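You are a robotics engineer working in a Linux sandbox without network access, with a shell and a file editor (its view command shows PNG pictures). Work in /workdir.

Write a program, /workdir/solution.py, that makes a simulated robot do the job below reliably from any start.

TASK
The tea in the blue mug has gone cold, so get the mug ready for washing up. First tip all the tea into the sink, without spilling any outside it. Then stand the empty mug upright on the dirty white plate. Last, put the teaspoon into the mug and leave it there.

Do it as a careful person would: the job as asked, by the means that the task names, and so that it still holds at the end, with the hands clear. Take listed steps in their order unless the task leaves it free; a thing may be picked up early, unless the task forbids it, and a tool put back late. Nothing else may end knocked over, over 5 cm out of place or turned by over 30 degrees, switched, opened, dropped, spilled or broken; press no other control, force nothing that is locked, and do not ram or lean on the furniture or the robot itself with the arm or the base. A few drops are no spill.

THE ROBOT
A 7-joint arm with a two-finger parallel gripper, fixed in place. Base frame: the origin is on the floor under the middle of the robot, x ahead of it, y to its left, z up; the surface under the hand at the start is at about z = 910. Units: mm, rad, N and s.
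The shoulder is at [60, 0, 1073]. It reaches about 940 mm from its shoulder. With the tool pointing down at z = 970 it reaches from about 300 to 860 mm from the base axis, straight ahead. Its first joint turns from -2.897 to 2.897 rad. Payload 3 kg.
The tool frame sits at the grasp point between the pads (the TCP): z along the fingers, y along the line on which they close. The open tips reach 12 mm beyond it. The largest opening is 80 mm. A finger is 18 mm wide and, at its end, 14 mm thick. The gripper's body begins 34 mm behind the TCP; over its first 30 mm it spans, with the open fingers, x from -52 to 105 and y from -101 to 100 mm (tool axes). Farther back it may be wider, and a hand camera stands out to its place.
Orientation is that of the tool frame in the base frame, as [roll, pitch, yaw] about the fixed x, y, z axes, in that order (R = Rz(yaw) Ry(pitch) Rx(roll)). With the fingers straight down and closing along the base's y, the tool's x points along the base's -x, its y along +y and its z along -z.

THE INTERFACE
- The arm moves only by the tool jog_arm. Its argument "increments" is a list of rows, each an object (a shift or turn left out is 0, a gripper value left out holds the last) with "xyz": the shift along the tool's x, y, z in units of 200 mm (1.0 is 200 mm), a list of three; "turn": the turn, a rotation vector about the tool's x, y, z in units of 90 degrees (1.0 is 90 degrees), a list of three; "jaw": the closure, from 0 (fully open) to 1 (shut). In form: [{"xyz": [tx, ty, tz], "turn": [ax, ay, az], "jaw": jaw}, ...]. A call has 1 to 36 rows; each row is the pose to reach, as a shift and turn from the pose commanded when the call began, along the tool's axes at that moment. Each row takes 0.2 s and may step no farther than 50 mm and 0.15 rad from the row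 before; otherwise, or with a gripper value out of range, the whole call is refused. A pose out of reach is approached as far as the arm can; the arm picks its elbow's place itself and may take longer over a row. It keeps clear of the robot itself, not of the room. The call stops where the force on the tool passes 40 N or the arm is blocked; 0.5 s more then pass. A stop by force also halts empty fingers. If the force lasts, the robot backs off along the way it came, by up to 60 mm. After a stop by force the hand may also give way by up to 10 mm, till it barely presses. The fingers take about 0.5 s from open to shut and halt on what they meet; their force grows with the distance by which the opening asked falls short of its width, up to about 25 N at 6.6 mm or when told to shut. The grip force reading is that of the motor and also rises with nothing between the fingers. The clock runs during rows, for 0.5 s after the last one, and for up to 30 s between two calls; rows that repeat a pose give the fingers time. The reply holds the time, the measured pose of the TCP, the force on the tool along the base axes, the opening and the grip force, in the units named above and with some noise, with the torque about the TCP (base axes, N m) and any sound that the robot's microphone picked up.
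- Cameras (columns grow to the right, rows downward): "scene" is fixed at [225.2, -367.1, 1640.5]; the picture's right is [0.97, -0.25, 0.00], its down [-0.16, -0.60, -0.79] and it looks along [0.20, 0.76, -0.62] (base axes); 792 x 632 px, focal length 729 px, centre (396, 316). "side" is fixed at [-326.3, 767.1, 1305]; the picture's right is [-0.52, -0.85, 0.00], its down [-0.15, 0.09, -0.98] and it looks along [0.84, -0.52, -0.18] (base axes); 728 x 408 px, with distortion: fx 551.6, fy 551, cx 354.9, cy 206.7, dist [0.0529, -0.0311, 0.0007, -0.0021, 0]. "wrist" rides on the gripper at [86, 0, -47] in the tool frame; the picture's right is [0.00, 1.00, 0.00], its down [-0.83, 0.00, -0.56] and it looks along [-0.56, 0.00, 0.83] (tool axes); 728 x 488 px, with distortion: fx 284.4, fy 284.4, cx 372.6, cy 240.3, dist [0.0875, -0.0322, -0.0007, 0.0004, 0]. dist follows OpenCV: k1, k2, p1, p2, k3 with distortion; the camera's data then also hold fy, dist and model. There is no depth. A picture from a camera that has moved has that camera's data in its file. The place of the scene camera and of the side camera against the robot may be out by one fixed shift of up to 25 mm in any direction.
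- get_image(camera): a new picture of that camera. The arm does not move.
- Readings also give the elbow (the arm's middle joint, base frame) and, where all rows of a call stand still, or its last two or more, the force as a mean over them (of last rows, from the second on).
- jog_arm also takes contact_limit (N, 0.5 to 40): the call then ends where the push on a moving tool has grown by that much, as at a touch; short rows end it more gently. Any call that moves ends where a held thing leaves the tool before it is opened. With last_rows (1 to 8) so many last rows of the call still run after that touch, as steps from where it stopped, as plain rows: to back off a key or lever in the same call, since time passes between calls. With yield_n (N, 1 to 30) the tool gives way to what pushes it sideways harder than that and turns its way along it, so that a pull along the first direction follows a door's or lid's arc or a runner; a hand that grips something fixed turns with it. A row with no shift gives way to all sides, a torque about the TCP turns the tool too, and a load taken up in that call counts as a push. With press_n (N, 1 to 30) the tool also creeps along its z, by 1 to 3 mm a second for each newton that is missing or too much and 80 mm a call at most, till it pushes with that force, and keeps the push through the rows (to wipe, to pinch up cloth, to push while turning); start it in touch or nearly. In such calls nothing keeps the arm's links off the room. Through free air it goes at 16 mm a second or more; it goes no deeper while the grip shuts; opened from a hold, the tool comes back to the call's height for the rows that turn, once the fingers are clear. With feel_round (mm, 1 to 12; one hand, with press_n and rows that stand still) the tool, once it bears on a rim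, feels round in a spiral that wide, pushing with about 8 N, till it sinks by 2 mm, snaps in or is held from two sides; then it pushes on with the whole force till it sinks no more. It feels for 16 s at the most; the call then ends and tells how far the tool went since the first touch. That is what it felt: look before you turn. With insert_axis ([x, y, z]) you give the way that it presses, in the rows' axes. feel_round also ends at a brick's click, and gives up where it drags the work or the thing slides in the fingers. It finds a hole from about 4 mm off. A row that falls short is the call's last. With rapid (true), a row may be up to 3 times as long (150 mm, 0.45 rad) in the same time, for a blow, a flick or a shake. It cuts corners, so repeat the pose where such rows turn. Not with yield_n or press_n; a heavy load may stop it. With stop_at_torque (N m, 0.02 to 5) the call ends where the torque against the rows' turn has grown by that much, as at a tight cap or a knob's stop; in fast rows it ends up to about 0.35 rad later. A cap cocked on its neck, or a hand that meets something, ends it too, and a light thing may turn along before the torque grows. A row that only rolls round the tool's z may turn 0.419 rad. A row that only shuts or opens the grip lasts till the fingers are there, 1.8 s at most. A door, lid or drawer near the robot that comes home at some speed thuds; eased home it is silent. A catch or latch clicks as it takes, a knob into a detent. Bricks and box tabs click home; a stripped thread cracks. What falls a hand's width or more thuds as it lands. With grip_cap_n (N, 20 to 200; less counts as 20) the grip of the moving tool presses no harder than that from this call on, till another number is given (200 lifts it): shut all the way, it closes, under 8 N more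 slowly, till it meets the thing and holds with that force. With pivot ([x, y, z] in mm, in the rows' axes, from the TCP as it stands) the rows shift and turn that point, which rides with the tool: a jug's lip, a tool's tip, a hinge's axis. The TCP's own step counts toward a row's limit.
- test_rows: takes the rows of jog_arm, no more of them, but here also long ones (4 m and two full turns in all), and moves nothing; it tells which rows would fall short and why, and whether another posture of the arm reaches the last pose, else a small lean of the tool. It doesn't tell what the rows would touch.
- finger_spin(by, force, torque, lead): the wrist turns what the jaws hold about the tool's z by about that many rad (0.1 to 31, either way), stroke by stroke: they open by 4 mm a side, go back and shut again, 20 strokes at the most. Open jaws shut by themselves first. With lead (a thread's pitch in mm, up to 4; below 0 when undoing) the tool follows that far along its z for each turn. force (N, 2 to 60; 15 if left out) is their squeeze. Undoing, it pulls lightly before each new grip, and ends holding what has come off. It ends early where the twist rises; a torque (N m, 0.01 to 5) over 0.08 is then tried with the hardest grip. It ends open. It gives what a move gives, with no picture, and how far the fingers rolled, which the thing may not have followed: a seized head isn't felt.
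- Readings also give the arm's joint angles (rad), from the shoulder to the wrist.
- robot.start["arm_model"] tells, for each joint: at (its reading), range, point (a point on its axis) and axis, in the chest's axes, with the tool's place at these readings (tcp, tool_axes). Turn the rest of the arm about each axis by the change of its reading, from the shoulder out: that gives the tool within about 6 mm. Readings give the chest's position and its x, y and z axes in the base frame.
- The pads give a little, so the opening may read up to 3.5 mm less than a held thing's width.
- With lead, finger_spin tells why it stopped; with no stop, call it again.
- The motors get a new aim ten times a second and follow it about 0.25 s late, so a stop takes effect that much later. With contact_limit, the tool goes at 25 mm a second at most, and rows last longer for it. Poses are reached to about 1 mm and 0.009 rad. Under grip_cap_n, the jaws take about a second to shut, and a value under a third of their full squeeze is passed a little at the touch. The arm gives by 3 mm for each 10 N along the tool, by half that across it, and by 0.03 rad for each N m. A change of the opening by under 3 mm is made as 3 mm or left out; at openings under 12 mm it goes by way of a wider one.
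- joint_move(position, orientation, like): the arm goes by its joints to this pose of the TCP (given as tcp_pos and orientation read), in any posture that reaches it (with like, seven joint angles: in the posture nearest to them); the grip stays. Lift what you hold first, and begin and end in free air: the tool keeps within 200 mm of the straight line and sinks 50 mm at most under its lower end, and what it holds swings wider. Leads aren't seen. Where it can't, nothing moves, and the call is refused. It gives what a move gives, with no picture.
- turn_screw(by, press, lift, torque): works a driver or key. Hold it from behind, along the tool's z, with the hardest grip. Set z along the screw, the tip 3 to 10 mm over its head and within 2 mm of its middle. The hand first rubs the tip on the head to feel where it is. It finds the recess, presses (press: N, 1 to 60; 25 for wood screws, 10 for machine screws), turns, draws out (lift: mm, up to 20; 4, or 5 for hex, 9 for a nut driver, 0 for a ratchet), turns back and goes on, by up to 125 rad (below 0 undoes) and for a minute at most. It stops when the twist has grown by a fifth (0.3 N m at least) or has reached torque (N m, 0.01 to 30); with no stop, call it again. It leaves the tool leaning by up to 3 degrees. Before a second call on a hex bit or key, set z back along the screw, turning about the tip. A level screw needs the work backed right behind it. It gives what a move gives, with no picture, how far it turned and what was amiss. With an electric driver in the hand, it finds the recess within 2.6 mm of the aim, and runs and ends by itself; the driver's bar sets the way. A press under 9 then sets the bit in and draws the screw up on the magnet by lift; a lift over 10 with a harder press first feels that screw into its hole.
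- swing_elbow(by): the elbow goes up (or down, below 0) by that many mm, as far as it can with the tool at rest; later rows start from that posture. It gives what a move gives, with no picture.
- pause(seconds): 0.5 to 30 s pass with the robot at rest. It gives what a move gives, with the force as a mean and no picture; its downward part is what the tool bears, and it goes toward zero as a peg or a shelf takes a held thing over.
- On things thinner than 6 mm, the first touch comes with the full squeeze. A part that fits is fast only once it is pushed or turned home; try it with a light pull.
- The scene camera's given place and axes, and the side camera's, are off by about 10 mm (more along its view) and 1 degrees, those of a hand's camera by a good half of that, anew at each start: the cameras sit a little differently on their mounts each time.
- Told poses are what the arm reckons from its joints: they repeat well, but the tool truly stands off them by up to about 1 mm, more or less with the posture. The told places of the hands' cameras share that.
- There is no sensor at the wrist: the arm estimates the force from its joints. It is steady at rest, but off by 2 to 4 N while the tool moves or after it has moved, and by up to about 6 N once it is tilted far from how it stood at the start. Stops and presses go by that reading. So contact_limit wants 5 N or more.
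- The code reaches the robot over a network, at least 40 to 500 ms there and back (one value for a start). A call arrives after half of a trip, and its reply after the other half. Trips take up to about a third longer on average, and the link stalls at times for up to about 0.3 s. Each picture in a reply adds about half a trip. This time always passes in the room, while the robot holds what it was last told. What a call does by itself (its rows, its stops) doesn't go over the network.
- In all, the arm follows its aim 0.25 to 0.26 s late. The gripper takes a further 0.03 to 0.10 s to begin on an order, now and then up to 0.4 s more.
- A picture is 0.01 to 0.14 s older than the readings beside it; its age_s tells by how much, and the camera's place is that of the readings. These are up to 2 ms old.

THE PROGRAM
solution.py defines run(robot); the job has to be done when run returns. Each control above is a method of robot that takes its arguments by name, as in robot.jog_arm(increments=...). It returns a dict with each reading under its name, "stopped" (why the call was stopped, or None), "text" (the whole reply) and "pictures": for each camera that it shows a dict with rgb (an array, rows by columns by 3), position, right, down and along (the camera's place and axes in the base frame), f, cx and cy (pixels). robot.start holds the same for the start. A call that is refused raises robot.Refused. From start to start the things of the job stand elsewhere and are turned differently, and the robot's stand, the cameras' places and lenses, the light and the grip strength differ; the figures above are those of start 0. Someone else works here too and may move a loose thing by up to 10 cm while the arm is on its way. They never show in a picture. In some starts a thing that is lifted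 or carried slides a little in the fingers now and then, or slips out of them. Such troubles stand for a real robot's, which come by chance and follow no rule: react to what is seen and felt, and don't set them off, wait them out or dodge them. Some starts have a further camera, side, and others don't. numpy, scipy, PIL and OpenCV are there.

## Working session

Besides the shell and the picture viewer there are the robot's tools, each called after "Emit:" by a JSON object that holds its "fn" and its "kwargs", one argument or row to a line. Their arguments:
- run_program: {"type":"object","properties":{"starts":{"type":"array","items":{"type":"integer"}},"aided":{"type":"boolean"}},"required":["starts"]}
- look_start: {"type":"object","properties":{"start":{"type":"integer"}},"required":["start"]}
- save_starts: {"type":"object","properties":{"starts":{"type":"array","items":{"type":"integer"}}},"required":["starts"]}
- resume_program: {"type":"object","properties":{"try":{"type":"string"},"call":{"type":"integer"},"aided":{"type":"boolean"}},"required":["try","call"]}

Start 0 reads:
clock: 0.0
tcp_pos: [403.0, 270.0, 1322.4]
orientation: [3.141, 0.0, 3.141]
force: [0.0, 0.0, 0.0]
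wrist_torque: [0.0, 0.0, 0.0]
width: 80.1
gripper_force: 0.1
joint angles: [0.592, -0.323, 0.058, 1.766, 0.019, 1.698, 0.649]
elbow: [39.1, -8.1, 1399.0]
chest position: [0.0, -0.1, 1073.0]
chest axes: [[1.0, 0.0, 0.0], [0.0, 1.0, 0.0], [0.0, 0.0, 1.0]]
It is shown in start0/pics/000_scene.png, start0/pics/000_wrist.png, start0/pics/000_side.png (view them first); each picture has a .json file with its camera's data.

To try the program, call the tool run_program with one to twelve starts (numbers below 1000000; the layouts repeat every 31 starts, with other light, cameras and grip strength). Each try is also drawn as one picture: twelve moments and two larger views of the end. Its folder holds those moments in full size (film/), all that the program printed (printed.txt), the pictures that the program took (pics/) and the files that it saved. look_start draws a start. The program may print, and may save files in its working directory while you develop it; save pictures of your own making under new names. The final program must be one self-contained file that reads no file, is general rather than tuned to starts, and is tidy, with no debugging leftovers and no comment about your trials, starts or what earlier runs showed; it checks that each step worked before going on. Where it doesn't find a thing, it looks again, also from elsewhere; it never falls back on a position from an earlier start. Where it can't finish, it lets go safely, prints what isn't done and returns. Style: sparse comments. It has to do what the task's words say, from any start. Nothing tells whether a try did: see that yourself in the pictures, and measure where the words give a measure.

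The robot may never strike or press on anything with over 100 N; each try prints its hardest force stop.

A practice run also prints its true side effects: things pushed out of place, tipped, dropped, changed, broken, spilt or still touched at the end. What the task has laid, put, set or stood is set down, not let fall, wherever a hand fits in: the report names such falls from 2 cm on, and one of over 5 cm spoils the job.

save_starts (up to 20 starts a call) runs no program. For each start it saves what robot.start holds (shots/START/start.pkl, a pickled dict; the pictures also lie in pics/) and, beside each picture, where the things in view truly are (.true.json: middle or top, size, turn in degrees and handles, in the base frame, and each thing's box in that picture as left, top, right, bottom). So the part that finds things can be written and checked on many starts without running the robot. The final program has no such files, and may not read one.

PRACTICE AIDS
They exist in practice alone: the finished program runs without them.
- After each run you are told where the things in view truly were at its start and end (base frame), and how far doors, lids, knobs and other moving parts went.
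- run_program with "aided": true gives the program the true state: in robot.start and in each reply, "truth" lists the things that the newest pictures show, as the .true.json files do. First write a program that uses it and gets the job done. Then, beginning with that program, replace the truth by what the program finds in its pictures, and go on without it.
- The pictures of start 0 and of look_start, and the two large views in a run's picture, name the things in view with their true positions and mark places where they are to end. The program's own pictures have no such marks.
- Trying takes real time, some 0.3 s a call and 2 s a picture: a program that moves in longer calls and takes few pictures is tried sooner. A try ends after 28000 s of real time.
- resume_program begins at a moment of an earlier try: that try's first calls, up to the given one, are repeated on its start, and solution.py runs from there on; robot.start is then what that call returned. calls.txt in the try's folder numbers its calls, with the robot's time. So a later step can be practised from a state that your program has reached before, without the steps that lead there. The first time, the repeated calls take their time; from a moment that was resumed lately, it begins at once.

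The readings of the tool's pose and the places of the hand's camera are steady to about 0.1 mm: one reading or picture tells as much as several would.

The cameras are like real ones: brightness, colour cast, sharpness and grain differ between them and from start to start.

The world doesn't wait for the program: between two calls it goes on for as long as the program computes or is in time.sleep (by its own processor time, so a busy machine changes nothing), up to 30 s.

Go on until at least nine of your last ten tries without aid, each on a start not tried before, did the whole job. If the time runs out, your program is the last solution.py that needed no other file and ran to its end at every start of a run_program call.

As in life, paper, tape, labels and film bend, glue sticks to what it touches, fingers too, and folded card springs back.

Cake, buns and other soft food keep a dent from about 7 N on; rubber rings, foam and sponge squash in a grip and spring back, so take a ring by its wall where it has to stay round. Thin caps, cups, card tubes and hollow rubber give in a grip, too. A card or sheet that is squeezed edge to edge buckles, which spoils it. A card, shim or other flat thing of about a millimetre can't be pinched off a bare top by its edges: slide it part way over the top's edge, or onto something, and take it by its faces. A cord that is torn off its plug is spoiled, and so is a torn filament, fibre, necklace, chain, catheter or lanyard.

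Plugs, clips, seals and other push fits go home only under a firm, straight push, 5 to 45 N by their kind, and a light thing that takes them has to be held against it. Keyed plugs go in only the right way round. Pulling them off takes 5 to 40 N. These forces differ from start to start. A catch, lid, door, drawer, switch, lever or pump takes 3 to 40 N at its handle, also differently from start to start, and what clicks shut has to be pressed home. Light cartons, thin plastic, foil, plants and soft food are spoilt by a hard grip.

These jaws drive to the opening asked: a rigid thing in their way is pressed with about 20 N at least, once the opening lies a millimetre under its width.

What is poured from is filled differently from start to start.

```bash
cd /workdir && ls -laR . | head -50 && cat start0/pics/*.json; nproc; free -g; python3 -V
```

```text
.:
total 16
drwxr-xr-x  4 agent agent 4096 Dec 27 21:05 .
drwxr-xr-x 22 root  root  4096 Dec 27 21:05 ..
drwxr-xr-x  2 agent agent 4096 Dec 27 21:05 pics
drwxr-xr-x  3 agent agent 4096 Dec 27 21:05 start0

./pics:
total 8
drwxr-xr-x 2 agent agent 4096 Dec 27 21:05 .
drwxr-xr-x 4 agent agent 4096 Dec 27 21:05 ..

./start0:
total 12
drwxr-xr-x 3 agent agent 4096 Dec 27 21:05 .
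drwxr-xr-x 4 agent agent 4096 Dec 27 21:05 ..
drwxr-xr-x 2 agent agent 4096 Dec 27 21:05 pics

./start0/pics:
total 1404
drwxr-xr-x 2 agent agent   4096 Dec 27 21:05 .
drwxr-xr-x 3 agent agent   4096 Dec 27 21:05 ..
-rw-r--r-- 1 agent agent    197 Jan  1  1970 000_scene.json
-rw-r--r-- 1 agent agent 594466 Jan  1  1970 000_scene.png
-rw-r--r-- 1 agent agent    276 Jan  1  1970 000_side.json
-rw-r--r-- 1 agent agent 351010 Jan  1  1970 000_side.png
-rw-r--r-- 1 agent agent    272 Jan  1  1970 000_wrist.json
-rw-r--r-- 1 agent agent 465458 Jan  1  1970 000_wrist.png
{"position": [225.2, -367.1, 1640.5], "right": [0.9673, -0.2538, 0.0], "down": [-0.1571, -0.5989, -0.7853], "along": [0.1993, 0.7596, -0.6191], "f": 729.3, "cx": 396.0, "cy": 316.0, "age_s": 0.042}{"position": [-326.3, 767.1, 1305.0], "right": [-0.524, -0.8517, 0.0], "down": [-0.1542, 0.0949, -0.9835], "along": [0.8376, -0.5153, -0.1811], "f": 551.6, "cx": 354.9, "cy": 206.7, "fy": 551.0, "dist": [0.0529, -0.0311, 0.0007, -0.0021, 0], "model": "radial", "age_s": 0.092}{"position": [316.4, 270.4, 1369.1], "right": [-0.0008, 1.0, 0.0005], "down": [0.8267, 0.0003, 0.5627], "along": [0.5627, 0.0009, -0.8267], "f": 284.4, "cx": 372.6, "cy": 240.3, "fy": 284.4, "dist": [0.0875, -0.0322, -0.0007, 0.0004, 0], "model": "radial", "age_s": 0.028}2
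               total        used        free      shared  buff/cache   available
Mem:               3           0           3           0           0           3
Swap:              0           0           0
Python 3.13.15
```

View /workdir/start0/pics/000_scene.png

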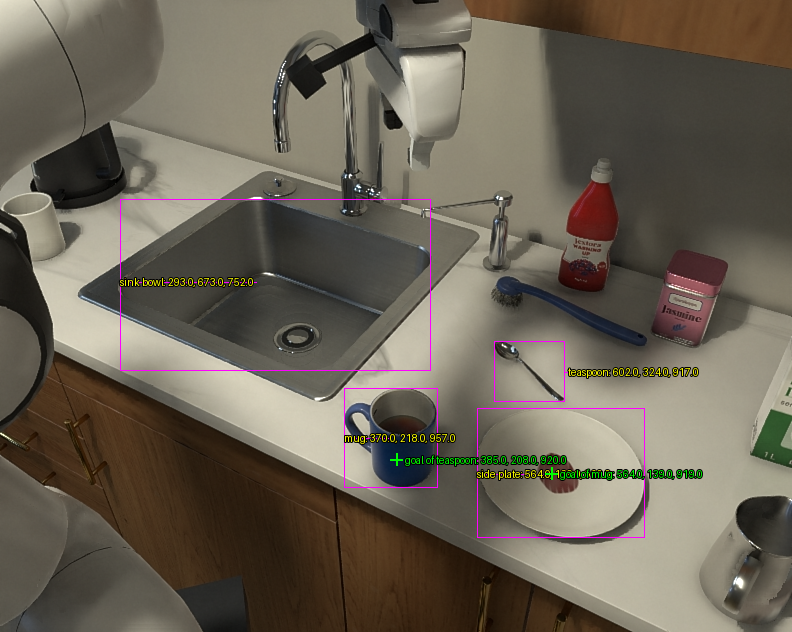

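View /workdir/start0/pics/000_wrist.png

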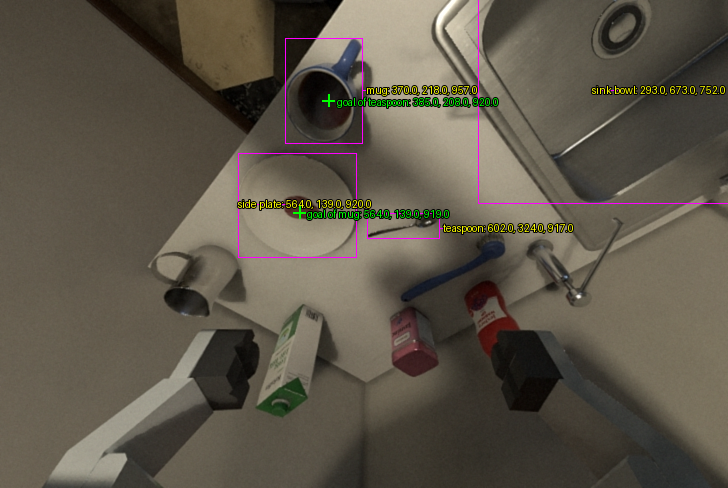

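View /workdir/start0/pics/000_side.png

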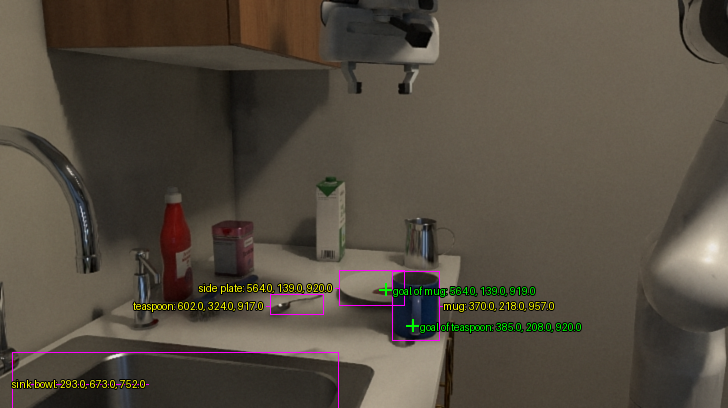

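Emit:
{"fn": "save_starts", "kwargs": {
  "starts": [0,1,2,3,4,5,6,7,8,9,10,11,12,13,14,15,16,17,18,19]
}}

```text
shots/0: start.pkl, pics/000_scene.true.json, pics/000_wrist.true.json, pics/000_side.true.json
shots/1: start.pkl, pics/000_scene.true.json, pics/000_wrist.true.json, pics/000_side.true.json
shots/2: start.pkl, pics/000_scene.true.json, pics/000_wrist.true.json, pics/000_side.true.json
shots/3: start.pkl, pics/000_scene.true.json, pics/000_wrist.true.json, pics/000_side.true.json
shots/4: start.pkl, pics/000_scene.true.json, pics/000_wrist.true.json, pics/000_side.true.json
shots/5: start.pkl, pics/000_scene.true.json, pics/000_wrist.true.json, pics/000_side.true.json
shots/6: start.pkl, pics/000_scene.true.json, pics/000_wrist.true.json, pics/000_side.true.json
shots/7: start.pkl, pics/000_scene.true.json, pics/000_wrist.true.json, pics/000_side.true.json
shots/8: start.pkl, pics/000_scene.true.json, pics/000_wrist.true.json, pics/000_side.true.json
shots/9: start.pkl, pics/000_scene.true.json, pics/000_wrist.true.json, pics/000_side.true.json
shots/10: start.pkl, pics/000_scene.true.json, pics/000_wrist.true.json, pics/000_side.true.json
shots/11: start.pkl, pics/000_scene.true.json, pics/000_wrist.true.json, pics/000_side.true.json
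shots/12: start.pkl, pics/000_scene.true.json, pics/000_wrist.true.json, pics/000_side.true.json
shots/13: start.pkl, pics/000_scene.true.json, pics/000_wrist.true.json, pics/000_side.true.json
shots/14: start.pkl, pics/000_scene.true.json, pics/000_wrist.true.json, pics/000_side.true.json
shots/15: start.pkl, pics/000_scene.true.json, pics/000_wrist.true.json, pics/000_side.true.json
shots/16: start.pkl, pics/000_scene.true.json, pics/000_wrist.true.json, pics/000_side.true.json
shots/17: start.pkl, pics/000_scene.true.json, pics/000_wrist.true.json, pics/000_side.true.json
shots/18: start.pkl, pics/000_scene.true.json, pics/000_wrist.true.json, pics/000_side.true.json
shots/19: start.pkl, pics/000_scene.true.json, pics/000_wrist.true.json, pics/000_side.true.json
```

```bash
cd /workdir && ls -R shots/0 shots/1 && cat shots/0/pics/000_scene.true.json && echo && python3 -c "
import pickle
d=pickle.load(open('shots/0/start.pkl','rb'))
for k,v in d.items():
    if k=='pictures':
        for c,p in v.items(): print(c,{a:(b if a!='rgb' else b.shape) for a,b in p.items()})
    else: print(k,v)
"; pip list 2>/dev/null; which gcc g++ cc
```

```text
shots/0:
pics
start.pkl

shots/0/pics:
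000_scene.json
000_scene.png
000_scene.true.json
000_side.json
000_side.png
000_side.true.json
000_wrist.json
000_wrist.png
000_wrist.true.json

shots/1:
pics
start.pkl

shots/1/pics:
000_scene.json
000_scene.png
000_scene.true.json
000_side.json
000_side.png
000_side.true.json
000_wrist.json
000_wrist.png
000_wrist.true.json
{"time_s": 0.0, "things": [{"name": "mug", "centre": [370.0, 218.0, 957.0], "size": [116.0, 78.0, 95.0], "yaw": 144.0, "tilt": 0, "foot_top_z": [910.0, 1005.0], "handles": [[327.0, 250.0, 965.0]], "box": [344, 388, 437, 487]}, {"name": "sink bowl", "centre": [293.0, 673.0, 752.0], "size": [434.0, 381.0, 316.0], "yaw": -45.0, "tilt": 0, "foot_top_z": [594.0, 910.0], "box": [120, 199, 430, 370]}, {"name": "side plate", "centre": [564.0, 139.0, 920.0], "size": [200.0, 197.0, 20.0], "yaw": 45.0, "tilt": 0, "foot_top_z": [910.0, 930.0], "box": [477, 408, 644, 537]}, {"name": "teaspoon", "centre": [602.0, 324.0, 917.0], "size": [140.0, 29.0, 14.0], "yaw": 110.0, "tilt": 0, "foot_top_z": [910.0, 924.0], "handles": [[609.0, 306.0, 917.0]], "box": [494, 341, 564, 401]}]}
stopped None
text clock: 0.0
tcp_pos: [403.0, 270.0, 1322.4]
orientation: [3.141, 0.0, 3.141]
force: [0.0, 0.0, 0.0]
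wrist_torque: [0.0, 0.0, 0.0]
width: 80.1
gripper_force: 0.1
joint angles: [0.592, -0.323, 0.058, 1.766, 0.019, 1.698, 0.649]
elbow: [39.1, -8.1, 1399.0]
chest position: [0.0, -0.1, 1073.0]
chest axes: [[1.0, 0.0, 0.0], [0.0, 1.0, 0.0], [0.0, 0.0, 1.0]]
clock 0.0
tcp_pos [403.0, 270.0, 1322.4]
orientation [3.141, 0.0, 3.141]
force [0.0, 0.0, 0.0]
wrist_torque [0.0, 0.0, 0.0]
width 80.1
gripper_force 0.1
joint angles [0.592, -0.323, 0.058, 1.766, 0.019, 1.698, 0.649]
elbow [39.1, -8.1, 1399.0]
chest position [0.0, -0.1, 1073.0]
chest axes [[1.0, 0.0, 0.0], [0.0, 1.0, 0.0], [0.0, 0.0, 1.0]]
scene {'position': array([ 225.2, -367.1, 1640.5]), 'right': array([ 0.9673, -0.2538,  0.    ]), 'down': array([-0.1571, -0.5989, -0.7853]), 'along': array([ 0.1993,  0.7596, -0.6191]), 'f': 729.3, 'cx': 396.0, 'cy': 316.0, 'age_s': 0.042, 'rgb': (632, 792, 3)}
wrist {'position': array([ 316.4,  270.4, 1369.1]), 'right': array([-8.e-04,  1.e+00,  5.e-04]), 'down': array([8.267e-01, 3.000e-04, 5.627e-01]), 'along': array([ 0.5627,  0.0009, -0.8267]), 'f': 284.4, 'cx': 372.6, 'cy': 240.3, 'fy': 284.4, 'dist': array([ 0.0875, -0.0322, -0.0007,  0.0004,  0.    ]), 'model': 'radial', 'age_s': 0.028, 'rgb': (488, 728, 3)}
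side {'position': array([-326.3,  767.1, 1305. ]), 'right': array([-0.524 , -0.8517,  0.    ]), 'down': array([-0.1542,  0.0949, -0.9835]), 'along': array([ 0.8376, -0.5153, -0.1811]), 'f': 551.6, 'cx': 354.9, 'cy': 206.7, 'fy': 551.0, 'dist': array([ 0.0529, -0.0311,  0.0007, -0.0021,  0.    ]), 'model': 'radial', 'age_s': 0.092, 'rgb': (408, 728, 3)}
arm_model {'at': [0.59202, -0.32289, 0.05812, 1.76575, 0.0185, 1.69803, 0.64944], 'range': [[-2.86234, 2.86234], [-1.72788, 1.72788], [-2.86234, 2.86234], [0.10472, 3.03687], [-2.86234, 2.86234], [-0.57596, 3.12414], [-3.64774, 2.07694]], 'point': [[60.0, 0.0, 0.0], [60.0, 0.0, 0.0], [-23.2, -55.9, 299.7], [38.9, -8.4, 325.8], [333.0, 216.9, 456.4], [333.0, 216.9, 456.4], [403.1, 270.1, 349.4]], 'axis': [[0.0, 0.0, 1.0], [-0.558, 0.8298, 0.0], [-0.2633, -0.177, 0.9483], [-0.6029, 0.7976, -0.0185], [0.7899, 0.6, 0.127], [-0.6049, 0.7963, -0.0001], [0.0001, 0.0, -1.0]], 'slides': [False, False, False, False, False, False, False], 'tcp': [403.1, 270.1, 249.4], 'tool_axes': [[-1.0, -0.0002, -0.0001], [-0.0002, 1.0, 0.0], [0.0001, 0.0, -1.0]]}which: no gcc in (/usr/local/sbin:/usr/local/bin:/usr/sbin:/usr/bin:/sbin:/bin)
which: no g++ in (/usr/local/sbin:/usr/local/bin:/usr/sbin:/usr/bin:/sbin:/bin)
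which: no cc in (/usr/local/sbin:/usr/local/bin:/usr/sbin:/usr/bin:/sbin:/bin)
```

Emit:
{"fn": "save_starts", "kwargs": {
  "starts": [20,21,22,23,24,25,26,27,28,29,30,31,32,33,34,35,36,37,38,39]
}}

```text
shots/20: start.pkl, pics/000_scene.true.json, pics/000_wrist.true.json, pics/000_side.true.json
shots/21: start.pkl, pics/000_scene.true.json, pics/000_wrist.true.json, pics/000_side.true.json
shots/22: start.pkl, pics/000_scene.true.json, pics/000_wrist.true.json, pics/000_side.true.json
shots/23: start.pkl, pics/000_scene.true.json, pics/000_wrist.true.json, pics/000_side.true.json
shots/24: start.pkl, pics/000_scene.true.json, pics/000_wrist.true.json, pics/000_side.true.json
shots/25: start.pkl, pics/000_scene.true.json, pics/000_wrist.true.json, pics/000_side.true.json
shots/26: start.pkl, pics/000_scene.true.json, pics/000_wrist.true.json, pics/000_side.true.json
shots/27: start.pkl, pics/000_scene.true.json, pics/000_wrist.true.json, pics/000_side.true.json
shots/28: start.pkl, pics/000_scene.true.json, pics/000_wrist.true.json, pics/000_side.true.json
shots/29: start.pkl, pics/000_scene.true.json, pics/000_wrist.true.json, pics/000_side.true.json
shots/30: start.pkl, pics/000_scene.true.json, pics/000_wrist.true.json, pics/000_side.true.json
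shots/31: start.pkl, pics/000_scene.true.json, pics/000_wrist.true.json, pics/000_side.true.json
shots/32: start.pkl, pics/000_scene.true.json, pics/000_wrist.true.json, pics/000_side.true.json
shots/33: start.pkl, pics/000_scene.true.json, pics/000_wrist.true.json, pics/000_side.true.json
shots/34: start.pkl, pics/000_scene.true.json, pics/000_wrist.true.json, pics/000_side.true.json
shots/35: start.pkl, pics/000_scene.true.json, pics/000_wrist.true.json, pics/000_side.true.json
shots/36: start.pkl, pics/000_scene.true.json, pics/000_wrist.true.json, pics/000_side.true.json
shots/37: start.pkl, pics/000_scene.true.json, pics/000_wrist.true.json, pics/000_side.true.json
shots/38: start.pkl, pics/000_scene.true.json, pics/000_wrist.true.json, pics/000_side.true.json
shots/39: start.pkl, pics/000_scene.true.json, pics/000_wrist.true.json, pics/000_side.true.json
```

```bash
cd /workdir && python3 -c "
import numpy, scipy, cv2, PIL; print(numpy.__version__, scipy.__version__, cv2.__version__, PIL.__version__)
try:
    import matplotlib; print('mpl')
except Exception as e: print(e)
"
cat > tab.py <<'E'
import json,pickle,glob,sys,os
import numpy as np
for s in sorted(int(x) for x in os.listdir('shots')):
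    d=pickle.load(open(f'shots/{s}/start.pkl','rb'))
    T={}
    for f in glob.glob(f'shots/{s}/pics/*.true.json'):
        for t in json.load(open(f))['things']: T[t['name']]=t
    print(s,'tcp',d['tcp_pos'],d['orientation'],'chest',d['chest position'],list(d['pictures']), np.round(d['pictures']['scene']['position']))
    for n,t in sorted(T.items()): print('    ',n,t['centre'],t['size'],t['yaw'],t.get('foot_top_z'),t.get('handles'))
E
python3 tab.py
```

```text
2.3.5 1.16.1 4.12.0 12.3.0
No module named 'matplotlib'
0 tcp [403.0, 270.0, 1322.4] [3.141, 0.0, 3.141] chest [0.0, -0.1, 1073.0] ['scene', 'wrist', 'side'] [ 225. -367. 1640.]
     mug [370.0, 218.0, 957.0] [116.0, 78.0, 95.0] 144.0 [910.0, 1005.0] [[327.0, 250.0, 965.0]]
     side plate [564.0, 139.0, 920.0] [200.0, 197.0, 20.0] 45.0 [910.0, 930.0] None
     sink bowl [293.0, 673.0, 752.0] [434.0, 381.0, 316.0] -45.0 [594.0, 910.0] None
     teaspoon [602.0, 324.0, 917.0] [140.0, 29.0, 14.0] 110.0 [910.0, 924.0] [[609.0, 306.0, 917.0]]
1 tcp [166.9, 473.7, 1298.9] [-3.141, 0.0, 3.142] chest [-0.1, -0.2, 1073.1] ['scene', 'wrist', 'side'] [ 409. -158. 1744.]
     mug [324.0, 435.0, 957.0] [116.0, 78.0, 95.0] 45.0 [910.0, 1005.0] [[362.0, 473.0, 965.0]]
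     side plate [477.0, 282.0, 920.0] [200.0, 197.0, 20.0] -78.0 [910.0, 930.0] None
     sink bowl [257.0, 779.0, 752.0] [434.0, 381.0, 316.0] -45.0 [594.0, 910.0] None
     teaspoon [445.0, 537.0, 917.0] [140.0, 29.0, 14.0] -164.0 [910.0, 924.0] [[463.0, 542.0, 917.0]]
2 tcp [198.7, 363.4, 1321.2] [-3.141, 0.0, -3.141] chest [-0.1, -0.1, 1073.0] ['scene', 'wrist', 'side'] [ 144.  894. 1717.]
     mug [407.0, 446.0, 957.0] [116.0, 78.0, 95.0] 45.0 [910.0, 1005.0] [[444.0, 484.0, 965.0]]
     side plate [523.0, 130.0, 920.0] [200.0, 197.0, 20.0] 153.0 [910.0, 930.0] None
     sink bowl [257.0, 708.0, 752.0] [434.0, 381.0, 316.0] -45.0 [594.0, 910.0] None
     teaspoon [508.0, 382.0, 917.0] [140.0, 29.0, 14.0] -128.0 [910.0, 924.0] [[520.0, 397.0, 917.0]]
3 tcp [344.1, 341.9, 1280.3] [3.14, 0.0, -3.141] chest [0.0, -0.0, 1073.0] ['scene', 'wrist', 'side'] [  29.  748. 1782.]
     mug [305.0, 301.0, 957.0] [116.0, 78.0, 95.0] -127.0 [910.0, 1005.0] [[272.0, 258.0, 965.0]]
     side plate [503.0, 129.0, 920.0] [200.0, 197.0, 20.0] 43.0 [910.0, 930.0] None
     sink bowl [222.0, 673.0, 752.0] [434.0, 381.0, 316.0] -45.0 [594.0, 910.0] NoneTraceback (most recent call last):
  File "/workdir/tab.py", line 9, in <module>
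    for n,t in sorted(T.items()): print('    ',n,t['centre'],t['size'],t['yaw'],t.get('foot_top_z'),t.get('handles'))
                                                             ~^^^^^^^^
KeyError: 'size'
```

```bash
cd /workdir && cat shots/3/pics/*.true.json; echo; cat > tab.py <<'E'
import json,pickle,glob,sys,os
import numpy as np
def truth(s):
    T={}
    for f in glob.glob(f'shots/{s}/pics/*.true.json'):
        for t in json.load(open(f))['things']:
            if 'size' in t or t['name'] not in T: T[t['name']]=t
    return T
if __name__=='__main__':
  for s in sorted(int(x) for x in os.listdir('shots')):
    d=pickle.load(open(f'shots/{s}/start.pkl','rb'))
    T=truth(s)
    print(s,'tcp',np.round(d['tcp_pos']),'cam', np.round(d['pictures']['scene']['position']), end=' | ')
    for n,t in sorted(T.items()): print(n[:5],[int(v) for v in t.get('centre',[])],t.get('yaw'),end=' | ')
    print()
  for n in ['mug','side plate','sink bowl','teaspoon']:
    print(n,{tuple(truth(s).get(n,{}).get('size',[])) for s in os.listdir('shots')})
E
python3 tab.py
```

```text
{"time_s": 0.0, "things": [{"name": "mug", "centre": [305.0, 301.0, 957.0], "size": [116.0, 78.0, 95.0], "yaw": -127.0, "tilt": 0, "foot_top_z": [910.0, 1005.0], "handles": [[272.0, 258.0, 965.0]], "box": [321, 215, 418, 312]}, {"name": "sink bowl", "centre": [222.0, 673.0, 752.0], "size": [434.0, 381.0, 316.0], "yaw": -45.0, "tilt": 0, "foot_top_z": [594.0, 910.0], "box": [68, 370, 481, 632]}, {"name": "side plate", "centre": [503.0, 129.0, 920.0], "size": [200.0, 197.0, 20.0], "yaw": 43.0, "tilt": 0, "foot_top_z": [910.0, 930.0], "box": [230, 67, 378, 179]}, {"name": "teaspoon", "centre": [385.0, 228.0, 917.0], "size": [140.0, 29.0, 14.0], "yaw": -143.0, "tilt": 0, "foot_top_z": [910.0, 924.0], "handles":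 [[400.0, 239.0, 917.0]], "box": [292, 197, 399, 224]}, {"name": "soap pump", "centre": [559.0, 595.0, 1037.0], "handles": [[588.0, 595.0, 1048.0]], "moves": "slides", "axis": [0.0, 0.0, -1.0], "now": -0.0, "shut_open": [0.0, 13.0], "box": [0, 314, 102, 389]}]}{"time_s": 0.0, "things": [{"name": "mug", "centre": [305.0, 301.0, 957.0], "size": [116.0, 78.0, 95.0], "yaw": -127.0, "tilt": 0, "foot_top_z": [910.0, 1005.0], "handles": [[272.0, 258.0, 965.0]], "box": [368, 267, 442, 342]}, {"name": "sink bowl", "centre": [222.0, 673.0, 752.0], "size": [434.0, 381.0, 316.0], "yaw": -45.0, "tilt": 0, "foot_top_z": [594.0, 910.0], "box": [14, 327, 361, 420]}, {"name": "side plate", "centre": [503.0, 129.0, 920.0], "size": [200.0, 197.0, 20.0], "yaw": 43.0, "tilt": 0, "foot_top_z": [910.0, 930.0], "box": [385, 247, 484, 285]}, {"name": "teaspoon", "centre": [385.0, 228.0, 917.0], "size": [140.0, 29.0, 14.0], "yaw": -143.0, "tilt": 0, "foot_top_z": [910.0, 924.0], "handles": [[400.0, 239.0, 917.0]], "box": [418, 298, 457, 311]}, {"name": "soap pump", "centre": [559.0, 595.0, 1037.0], "handles": [[588.0, 595.0, 1048.0]], "moves": "slides", "axis": [0.0, 0.0, -1.0], "now": -0.0, "shut_open": [0.0, 13.0], "box": [178, 226, 202, 264]}]}{"time_s": 0.0, "things": [{"name": "mug", "centre": [305.0, 301.0, 957.0], "size": [116.0, 78.0, 95.0], "yaw": -127.0, "tilt": 0, "foot_top_z": [910.0, 1005.0], "handles": [[272.0, 258.0, 965.0]], "box": [293, 55, 391, 153]}, {"name": "sink bowl", "centre": [222.0, 673.0, 752.0], "size": [434.0, 381.0, 316.0], "yaw": -45.0, "tilt": 0, "foot_top_z": [594.0, 910.0], "box": [434, -18, 762, 211]}, {"name": "side plate", "centre": [503.0, 129.0, 920.0], "size": [200.0, 197.0, 20.0], "yaw": 43.0, "tilt": 0, "foot_top_z": [910.0, 930.0], "box": [178, 169, 308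, 277]}, {"name": "teaspoon", "centre": [385.0, 228.0, 917.0], "size": [140.0, 29.0, 14.0], "yaw": -143.0, "tilt": 0, "foot_top_z": [910.0, 924.0], "handles": [[400.0, 239.0, 917.0]], "box": [257, 111, 332, 190]}, {"name": "soap pump", "centre": [559.0, 595.0, 1037.0], "handles": [[588.0, 595.0, 1048.0]], "moves": "slides", "axis": [0.0, 0.0, -1.0], "now": -0.0, "shut_open": [0.0, 13.0], "box": [537, 232, 595, 329]}]}
0 tcp [ 403.  270. 1322.] cam [ 225. -367. 1640.] | mug [370, 218, 957] 144.0 | side  [564, 139, 920] 45.0 | sink  [293, 673, 752] -45.0 | teasp [602, 324, 917] 110.0 | 
1 tcp [ 167.  474. 1299.] cam [ 409. -158. 1744.] | mug [324, 435, 957] 45.0 | side  [477, 282, 920] -78.0 | sink  [257, 779, 752] -45.0 | teasp [445, 537, 917] -164.0 | 
2 tcp [ 199.  363. 1321.] cam [ 144.  894. 1717.] | mug [407, 446, 957] 45.0 | side  [523, 130, 920] 153.0 | sink  [257, 708, 752] -45.0 | teasp [508, 382, 917] -128.0 | 
3 tcp [ 344.  342. 1280.] cam [  29.  748. 1782.] | mug [305, 301, 957] -127.0 | side  [503, 129, 920] 43.0 | sink  [222, 673, 752] -45.0 | soap  [559, 595, 1037] None | teasp [385, 228, 917] -143.0 | 
4 tcp [ 430.  -18. 1268.] cam [ -94.  699. 1730.] | lid [832, 68, 1111] -40.0 | mug [408, 377, 957] 45.0 | side  [477, 146, 920] 85.0 | sink  [257, 637, 752] -45.0 | steel [720, -15, 965] -145.0 | teasp [651, 228, 917] -35.0 | 
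5 tcp [ 472.  274. 1219.] cam [ 161.  976. 1647.] | dish  [672, 459, 930] 135.0 | lid [832, 393, 1017] -45.0 | long  [832, 138, 1011] -40.0 | mug [454, 353, 957] -60.0 | side  [556, 170, 920] -132.0 | sink  [257, 708, 752] -45.0 | soap  [594, 630, 1037] None | teasp [651, 349, 917] -57.0 | washi [740, 541, 1022] -35.0 | 
6 tcp [ 446. -223. 1267.] cam [-267. -222. 1745.] | mug [162, -417, 957] -128.0 | side  [226, -618, 920] -119.0 | sink  [708, -257, 752] -135.0 | tap s [818, -367, 1182] None | teasp [430, -519, 917] 129.0 | 
7 tcp [ 425.  -53. 1252.] cam [-478.  602. 1958.] | lid [832, 68, 1111] -40.0 | mug [373, 228, 957] -22.0 | side  [549, 66, 920] 90.0 | sink  [257, 637, 752] -45.0 | steel [735, -90, 965] -145.0 | teasp [580, 344, 917] 166.0 | 
8 tcp [ 517.   25. 1238.] cam [-143.  420. 1772.] | lid [867, 103, 1111] -40.0 | long  [867, 103, 1011] -40.0 | mug [403, 212, 957] 179.0 | side  [633, 168, 920] 45.0 | sink  [293, 673, 752] -45.0 | steel [747, -31, 965] -145.0 | teasp [612, 429, 917] -54.0 | 
9 tcp [ -23.  417. 1265.] cam [ 211.  876. 1755.] | mug [221, 300, 957] 10.0 | side  [401, 180, 920] 149.0 | sink  [187, 708, 752] -45.0 | teasp [575, 310, 917] -5.0 | 
10 tcp [  28.  492. 1290.] cam [ 141.  759. 1806.] | mug [384, 394, 957] -163.0 | side  [613, 173, 920] 38.0 | sink  [222, 673, 752] -45.0 | tap s [332, 783, 1182] None | teasp [442, 289, 917] 30.0 | 
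11 tcp [ 500.  161. 1305.] cam [-315.  550. 1623.] | lid [796, 103, 1111] -40.0 | long  [796, 103, 1011] -40.0 | mug [298, 323, 957] 148.0 | side  [444, 187, 920] 130.0 | sink  [222, 673, 752] -45.0 | steel [606, -58, 965] -145.0 | teasp [482, 390, 917] -26.0 | 
12 tcp [ 508.  135. 1296.] cam [-271.  518. 1660.] | lid [761, 139, 1111] -40.0 | long  [761, 139, 1011] -40.0 | mug [293, 297, 957] 132.0 | side  [566, 247, 920] -148.0 | sink  [186, 708, 752] -45.0 | steel [592, -2, 965] -145.0 | teasp [472, 596, 917] -140.0 | 
13 tcp [ 291.  267. 1222.] cam [-161. 1185. 1760.] | mug [278, 259, 957] -15.0 | side  [504, 162, 920] 71.0 | sink  [222, 673, 752] -45.0 | teasp [552, 378, 917] 124.0 | 
14 tcp [ 400.   94. 1235.] cam [-159.  506. 1679.] | mug [596, 398, 957] 117.0 | side  [499, 165, 920] -42.0 | sink  [328, 637, 752] -45.0 | teasp [432, 337, 917] 19.0 | 
15 tcp [  72.  425. 1304.] cam [ 293.  978. 1740.] | mug [321, 351, 957] 145.0 | side  [561, 257, 920] -83.0 | sink  [257, 779, 752] -45.0 | teasp [483, 496, 917] 42.0 | 
16 tcp [ 210.  505. 1269.] cam [ 335. -195. 1712.] | mug [344, 348, 957] -140.0 | side  [483, 224, 920] 120.0 | sink  [257, 708, 752] -45.0 | tap s [367, 818, 1182] None | teasp [518, 471, 917] 97.0 | 
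17 tcp [ 308.  357. 1286.] cam [ -85.  857. 1589.] | mug [352, 290, 957] 141.0 | side  [654, 193, 920] -50.0 | sink  [328, 708, 752] -45.0 | teasp [506, 372, 917] 174.0 | 
18 tcp [ 524.  109. 1279.] cam [-150.  456. 1766.] | lid [832, 138, 1111] -40.0 | long  [832, 138, 1011] -40.0 | mug [413, 340, 957] -117.0 | side  [574, 203, 920] 7.0 | sink  [257, 708, 752] -45.0 | steel [724, 59, 965] -145.0 | teasp [509, 483, 917] 133.0 | 
19 tcp [  94.  407. 1220.] cam [  -8.  929. 2090.] | mug [451, 480, 957] -142.0 | side  [544, 143, 920] 56.0 | sink  [257, 708, 752] -45.0 | teasp [467, 312, 917] 60.0 | 
20 tcp [ 402.  276. 1304.] cam [ -62.  858. 1687.] | mug [361, 394, 957] 15.0 | side  [641, 354, 920] -137.0 | sink  [257, 779, 752] -45.0 | teasp [461, 522, 917] -86.0 | 
21 tcp [  80.  436. 1298.] cam [ 106.  923. 1652.] | mug [416, 456, 957] 45.0 | side  [506, 251, 920] -104.0 | sink  [257, 708, 752] -45.0 | teasp [502, 516, 918] -32.0 | 
22 tcp [ 118.  396. 1250.] cam [  29.  965. 1545.] | mug [501, 400, 957] -30.0 | side  [616, 149, 920] -46.0 | sink  [328, 708, 752] -45.0 | teasp [719, 375, 917] 144.0 | 
23 tcp [ 156.  460. 1281.] cam [-241.  743. 1560.] | mug [407, 335, 957] -36.0 | side  [535, 134, 920] -49.0 | sink  [257, 708, 752] -45.0 | tap s [367, 818, 1182] None | teasp [595, 418, 917] 115.0 | 
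24 tcp [ 175.  445. 1298.] cam [  34.  766. 1763.] | mug [341, 347, 957] 175.0 | side  [525, 192, 920] 130.0 | sink  [257, 708, 752] -45.0 | tap s [367, 818, 1182] None | teasp [502, 420, 917] 43.0 | 
25 tcp [ 417.  248. 1263.] cam [ 260.  914. 1706.] | mug [393, 398, 957] 106.0 | side  [505, 230, 920] 43.0 | sink  [257, 708, 752] -45.0 | teasp [564, 416, 917] 144.0 | 
26 tcp [ 380.   73. 1313.] cam [ 855.  596. 1629.] | mug [649, 71, 957] -152.0 | side  [503, -271, 920] 1.0 | sink  [682, 369, 752] -90.0 | teasp [578, -103, 917] 168.0 | 
27 tcp [ 447.  153. 1260.] cam [-385.  408. 1593.] | lid [832, 209, 1111] -40.0 | mug [340, 356, 957] 69.0 | side  [563, 266, 920] 136.0 | sink  [257, 779, 752] -45.0 | steel [654, 60, 965] -145.0 | teasp [500, 555, 917] 146.0 | 
28 tcp [ -44.  399. 1223.] cam [ -85.  934. 1600.] | mug [358, 429, 957] -57.0 | side  [472, 247, 920] -58.0 | sink  [257, 779, 752] -45.0 | teasp [552, 562, 917] -53.0 | 
29 tcp [ 513.  156. 1230.] cam [ -26.  638. 1806.] | lid [832, 393, 1017] -45.0 | long  [832, 138, 1011] -40.0 | mug [312, 358, 958] 50.0 | side  [636, 283, 920] 45.0 | sink  [257, 708, 752] -45.0 | steel [668, 3, 965] -145.0 | teasp [413, 295, 917] 39.0 | 
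30 tcp [ 362.  352. 1226.] cam [-328.  394. 1546.] | mug [449, 328, 957] 75.0 | side  [583, 162, 920] 165.0 | sink  [293, 673, 752] -45.0 | soap  [630, 595, 1037] None | tap s [403, 783, 1182] None | teasp [522, 467, 918] -41.0 | 
31 tcp [ 414.  190. 1233.] cam [-128.  574. 1762.] | mug [370, 218, 957] 144.0 | side  [564, 139, 920] 45.0 | sink  [293, 673, 752] -45.0 | teasp [602, 324, 917] 110.0 | 
32 tcp [ 336.  263. 1270.] cam [-132.  863. 1641.] | mug [325, 435, 957] 45.0 | side  [477, 282, 920] -78.0 | sink  [257, 779, 752] -45.0 | teasp [445, 537, 917] -164.0 | 
33 tcp [ 502.   78. 1303.] cam [-428.  865. 1868.] | lid [832, 138, 1111] -40.0 | long  [832, 138, 1011] -40.0 | mug [407, 446, 957] 45.0 | side  [523, 130, 920] 153.0 | sink  [257, 708, 752] -45.0 | steel [718, 54, 965] -145.0 | teasp [508, 382, 917] -129.0 | 
34 tcp [ 402.  266. 1293.] cam [-665.  575. 1790.] | mug [305, 301, 957] -127.0 | side  [503, 129, 920] 43.0 | sink  [222, 673, 752] -45.0 | soap  [559, 595, 1037] None | teasp [385, 228, 917] -143.0 | 
35 tcp [ 500.  204. 1272.] cam [-254.  655. 1619.] | dish  [672, 389, 930] 135.0 | lid [832, 322, 1017] -45.0 | long  [832, 68, 1011] -40.0 | mug [408, 377, 957] 45.0 | side  [477, 146, 920] 85.0 | sink  [257, 637, 752] -45.0 | soap  [594, 559, 1037] None | steel [720, -15, 965] -145.0 | teasp [651, 228, 917] -35.0 | 
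36 tcp [ 228.  430. 1301.] cam [ 276. -133. 1807.] | mug [454, 354, 957] -60.0 | side  [556, 170, 920] -132.0 | sink  [257, 708, 752] -45.0 | tap s [367, 818, 1182] None | teasp [651, 349, 917] -57.0 | 
37 tcp [ 109. -441. 1256.] cam [ 925. -275. 1711.] | lid [139, -831, 1111] -130.0 | mug [162, -416, 957] -128.0 | side  [227, -618, 920] -119.0 | sink  [708, -257, 752] -135.0 | steel [1, -665, 965] 125.0 | teasp [430, -519, 917] 129.0 | 
38 tcp [ 352.  363. 1318.] cam [-131. 1195. 1754.] | mug [373, 228, 957] -22.0 | side  [549, 66, 920] 90.0 | sink  [257, 637, 752] -45.0 | soap  [594, 559, 1037] None | tap s [367, 747, 1182] None | teasp [580, 344, 917] 166.0 | 
39 tcp [ 219.  476. 1283.] cam [ 342. -346. 1650.] | mug [403, 212, 957] 179.0 | side  [633, 167, 920] 45.0 | sink  [293, 673, 752] -45.0 | tap s [403, 783, 1182] None | teasp [612, 429, 917] -54.0 | 
mug {(116.0, 78.0, 95.0)}
side plate {(200.0, 197.0, 20.0)}
sink bowl {(434.0, 381.0, 316.0)}
teaspoon {(140.0, 29.0, 14.0)}
```

```bash
cd /workdir && mkdir -p v && cat > mont.py <<'E'
import sys,cv2,numpy as np
def mont(paths,out,cols=3,w=660,labels=None):
    ims=[]
    for i,p in enumerate(paths):
        im=cv2.imread(p) if isinstance(p,str) else p
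        im=cv2.resize(im,(w,int(im.shape[0]*w/im.shape[1])),interpolation=cv2.INTER_AREA if im.shape[1]>w else cv2.INTER_CUBIC)
        cv2.putText(im,str(labels[i] if labels else (p if isinstance(p,str) else i)),(5,18),0,0.55,(0,255,255),1,cv2.LINE_AA)
        ims.append(im)
    h=max(i.shape[0] for i in ims)
    ims=[np.pad(i,((0,h-i.shape[0]),(0,0),(0,0))) for i in ims]
    while len(ims)%cols: ims.append(np.zeros_like(ims[0]))
    cv2.imwrite(out,np.vstack([np.hstack(ims[i:i+cols]) for i in range(0,len(ims),cols)]))
if __name__=='__main__':
    mont(sys.argv[4:],sys.argv[1],int(sys.argv[2]),int(sys.argv[3]))
E
python3 mont.py v/a.png 4 495 $(for i in $(seq 1 12); do echo shots/$i/pics/000_scene.png; done); python3 mont.py v/b.png 4 495 $(for i in $(seq 1 16); do echo shots/$i/pics/000_wrist.png; done)
```

```text
(no output)
```

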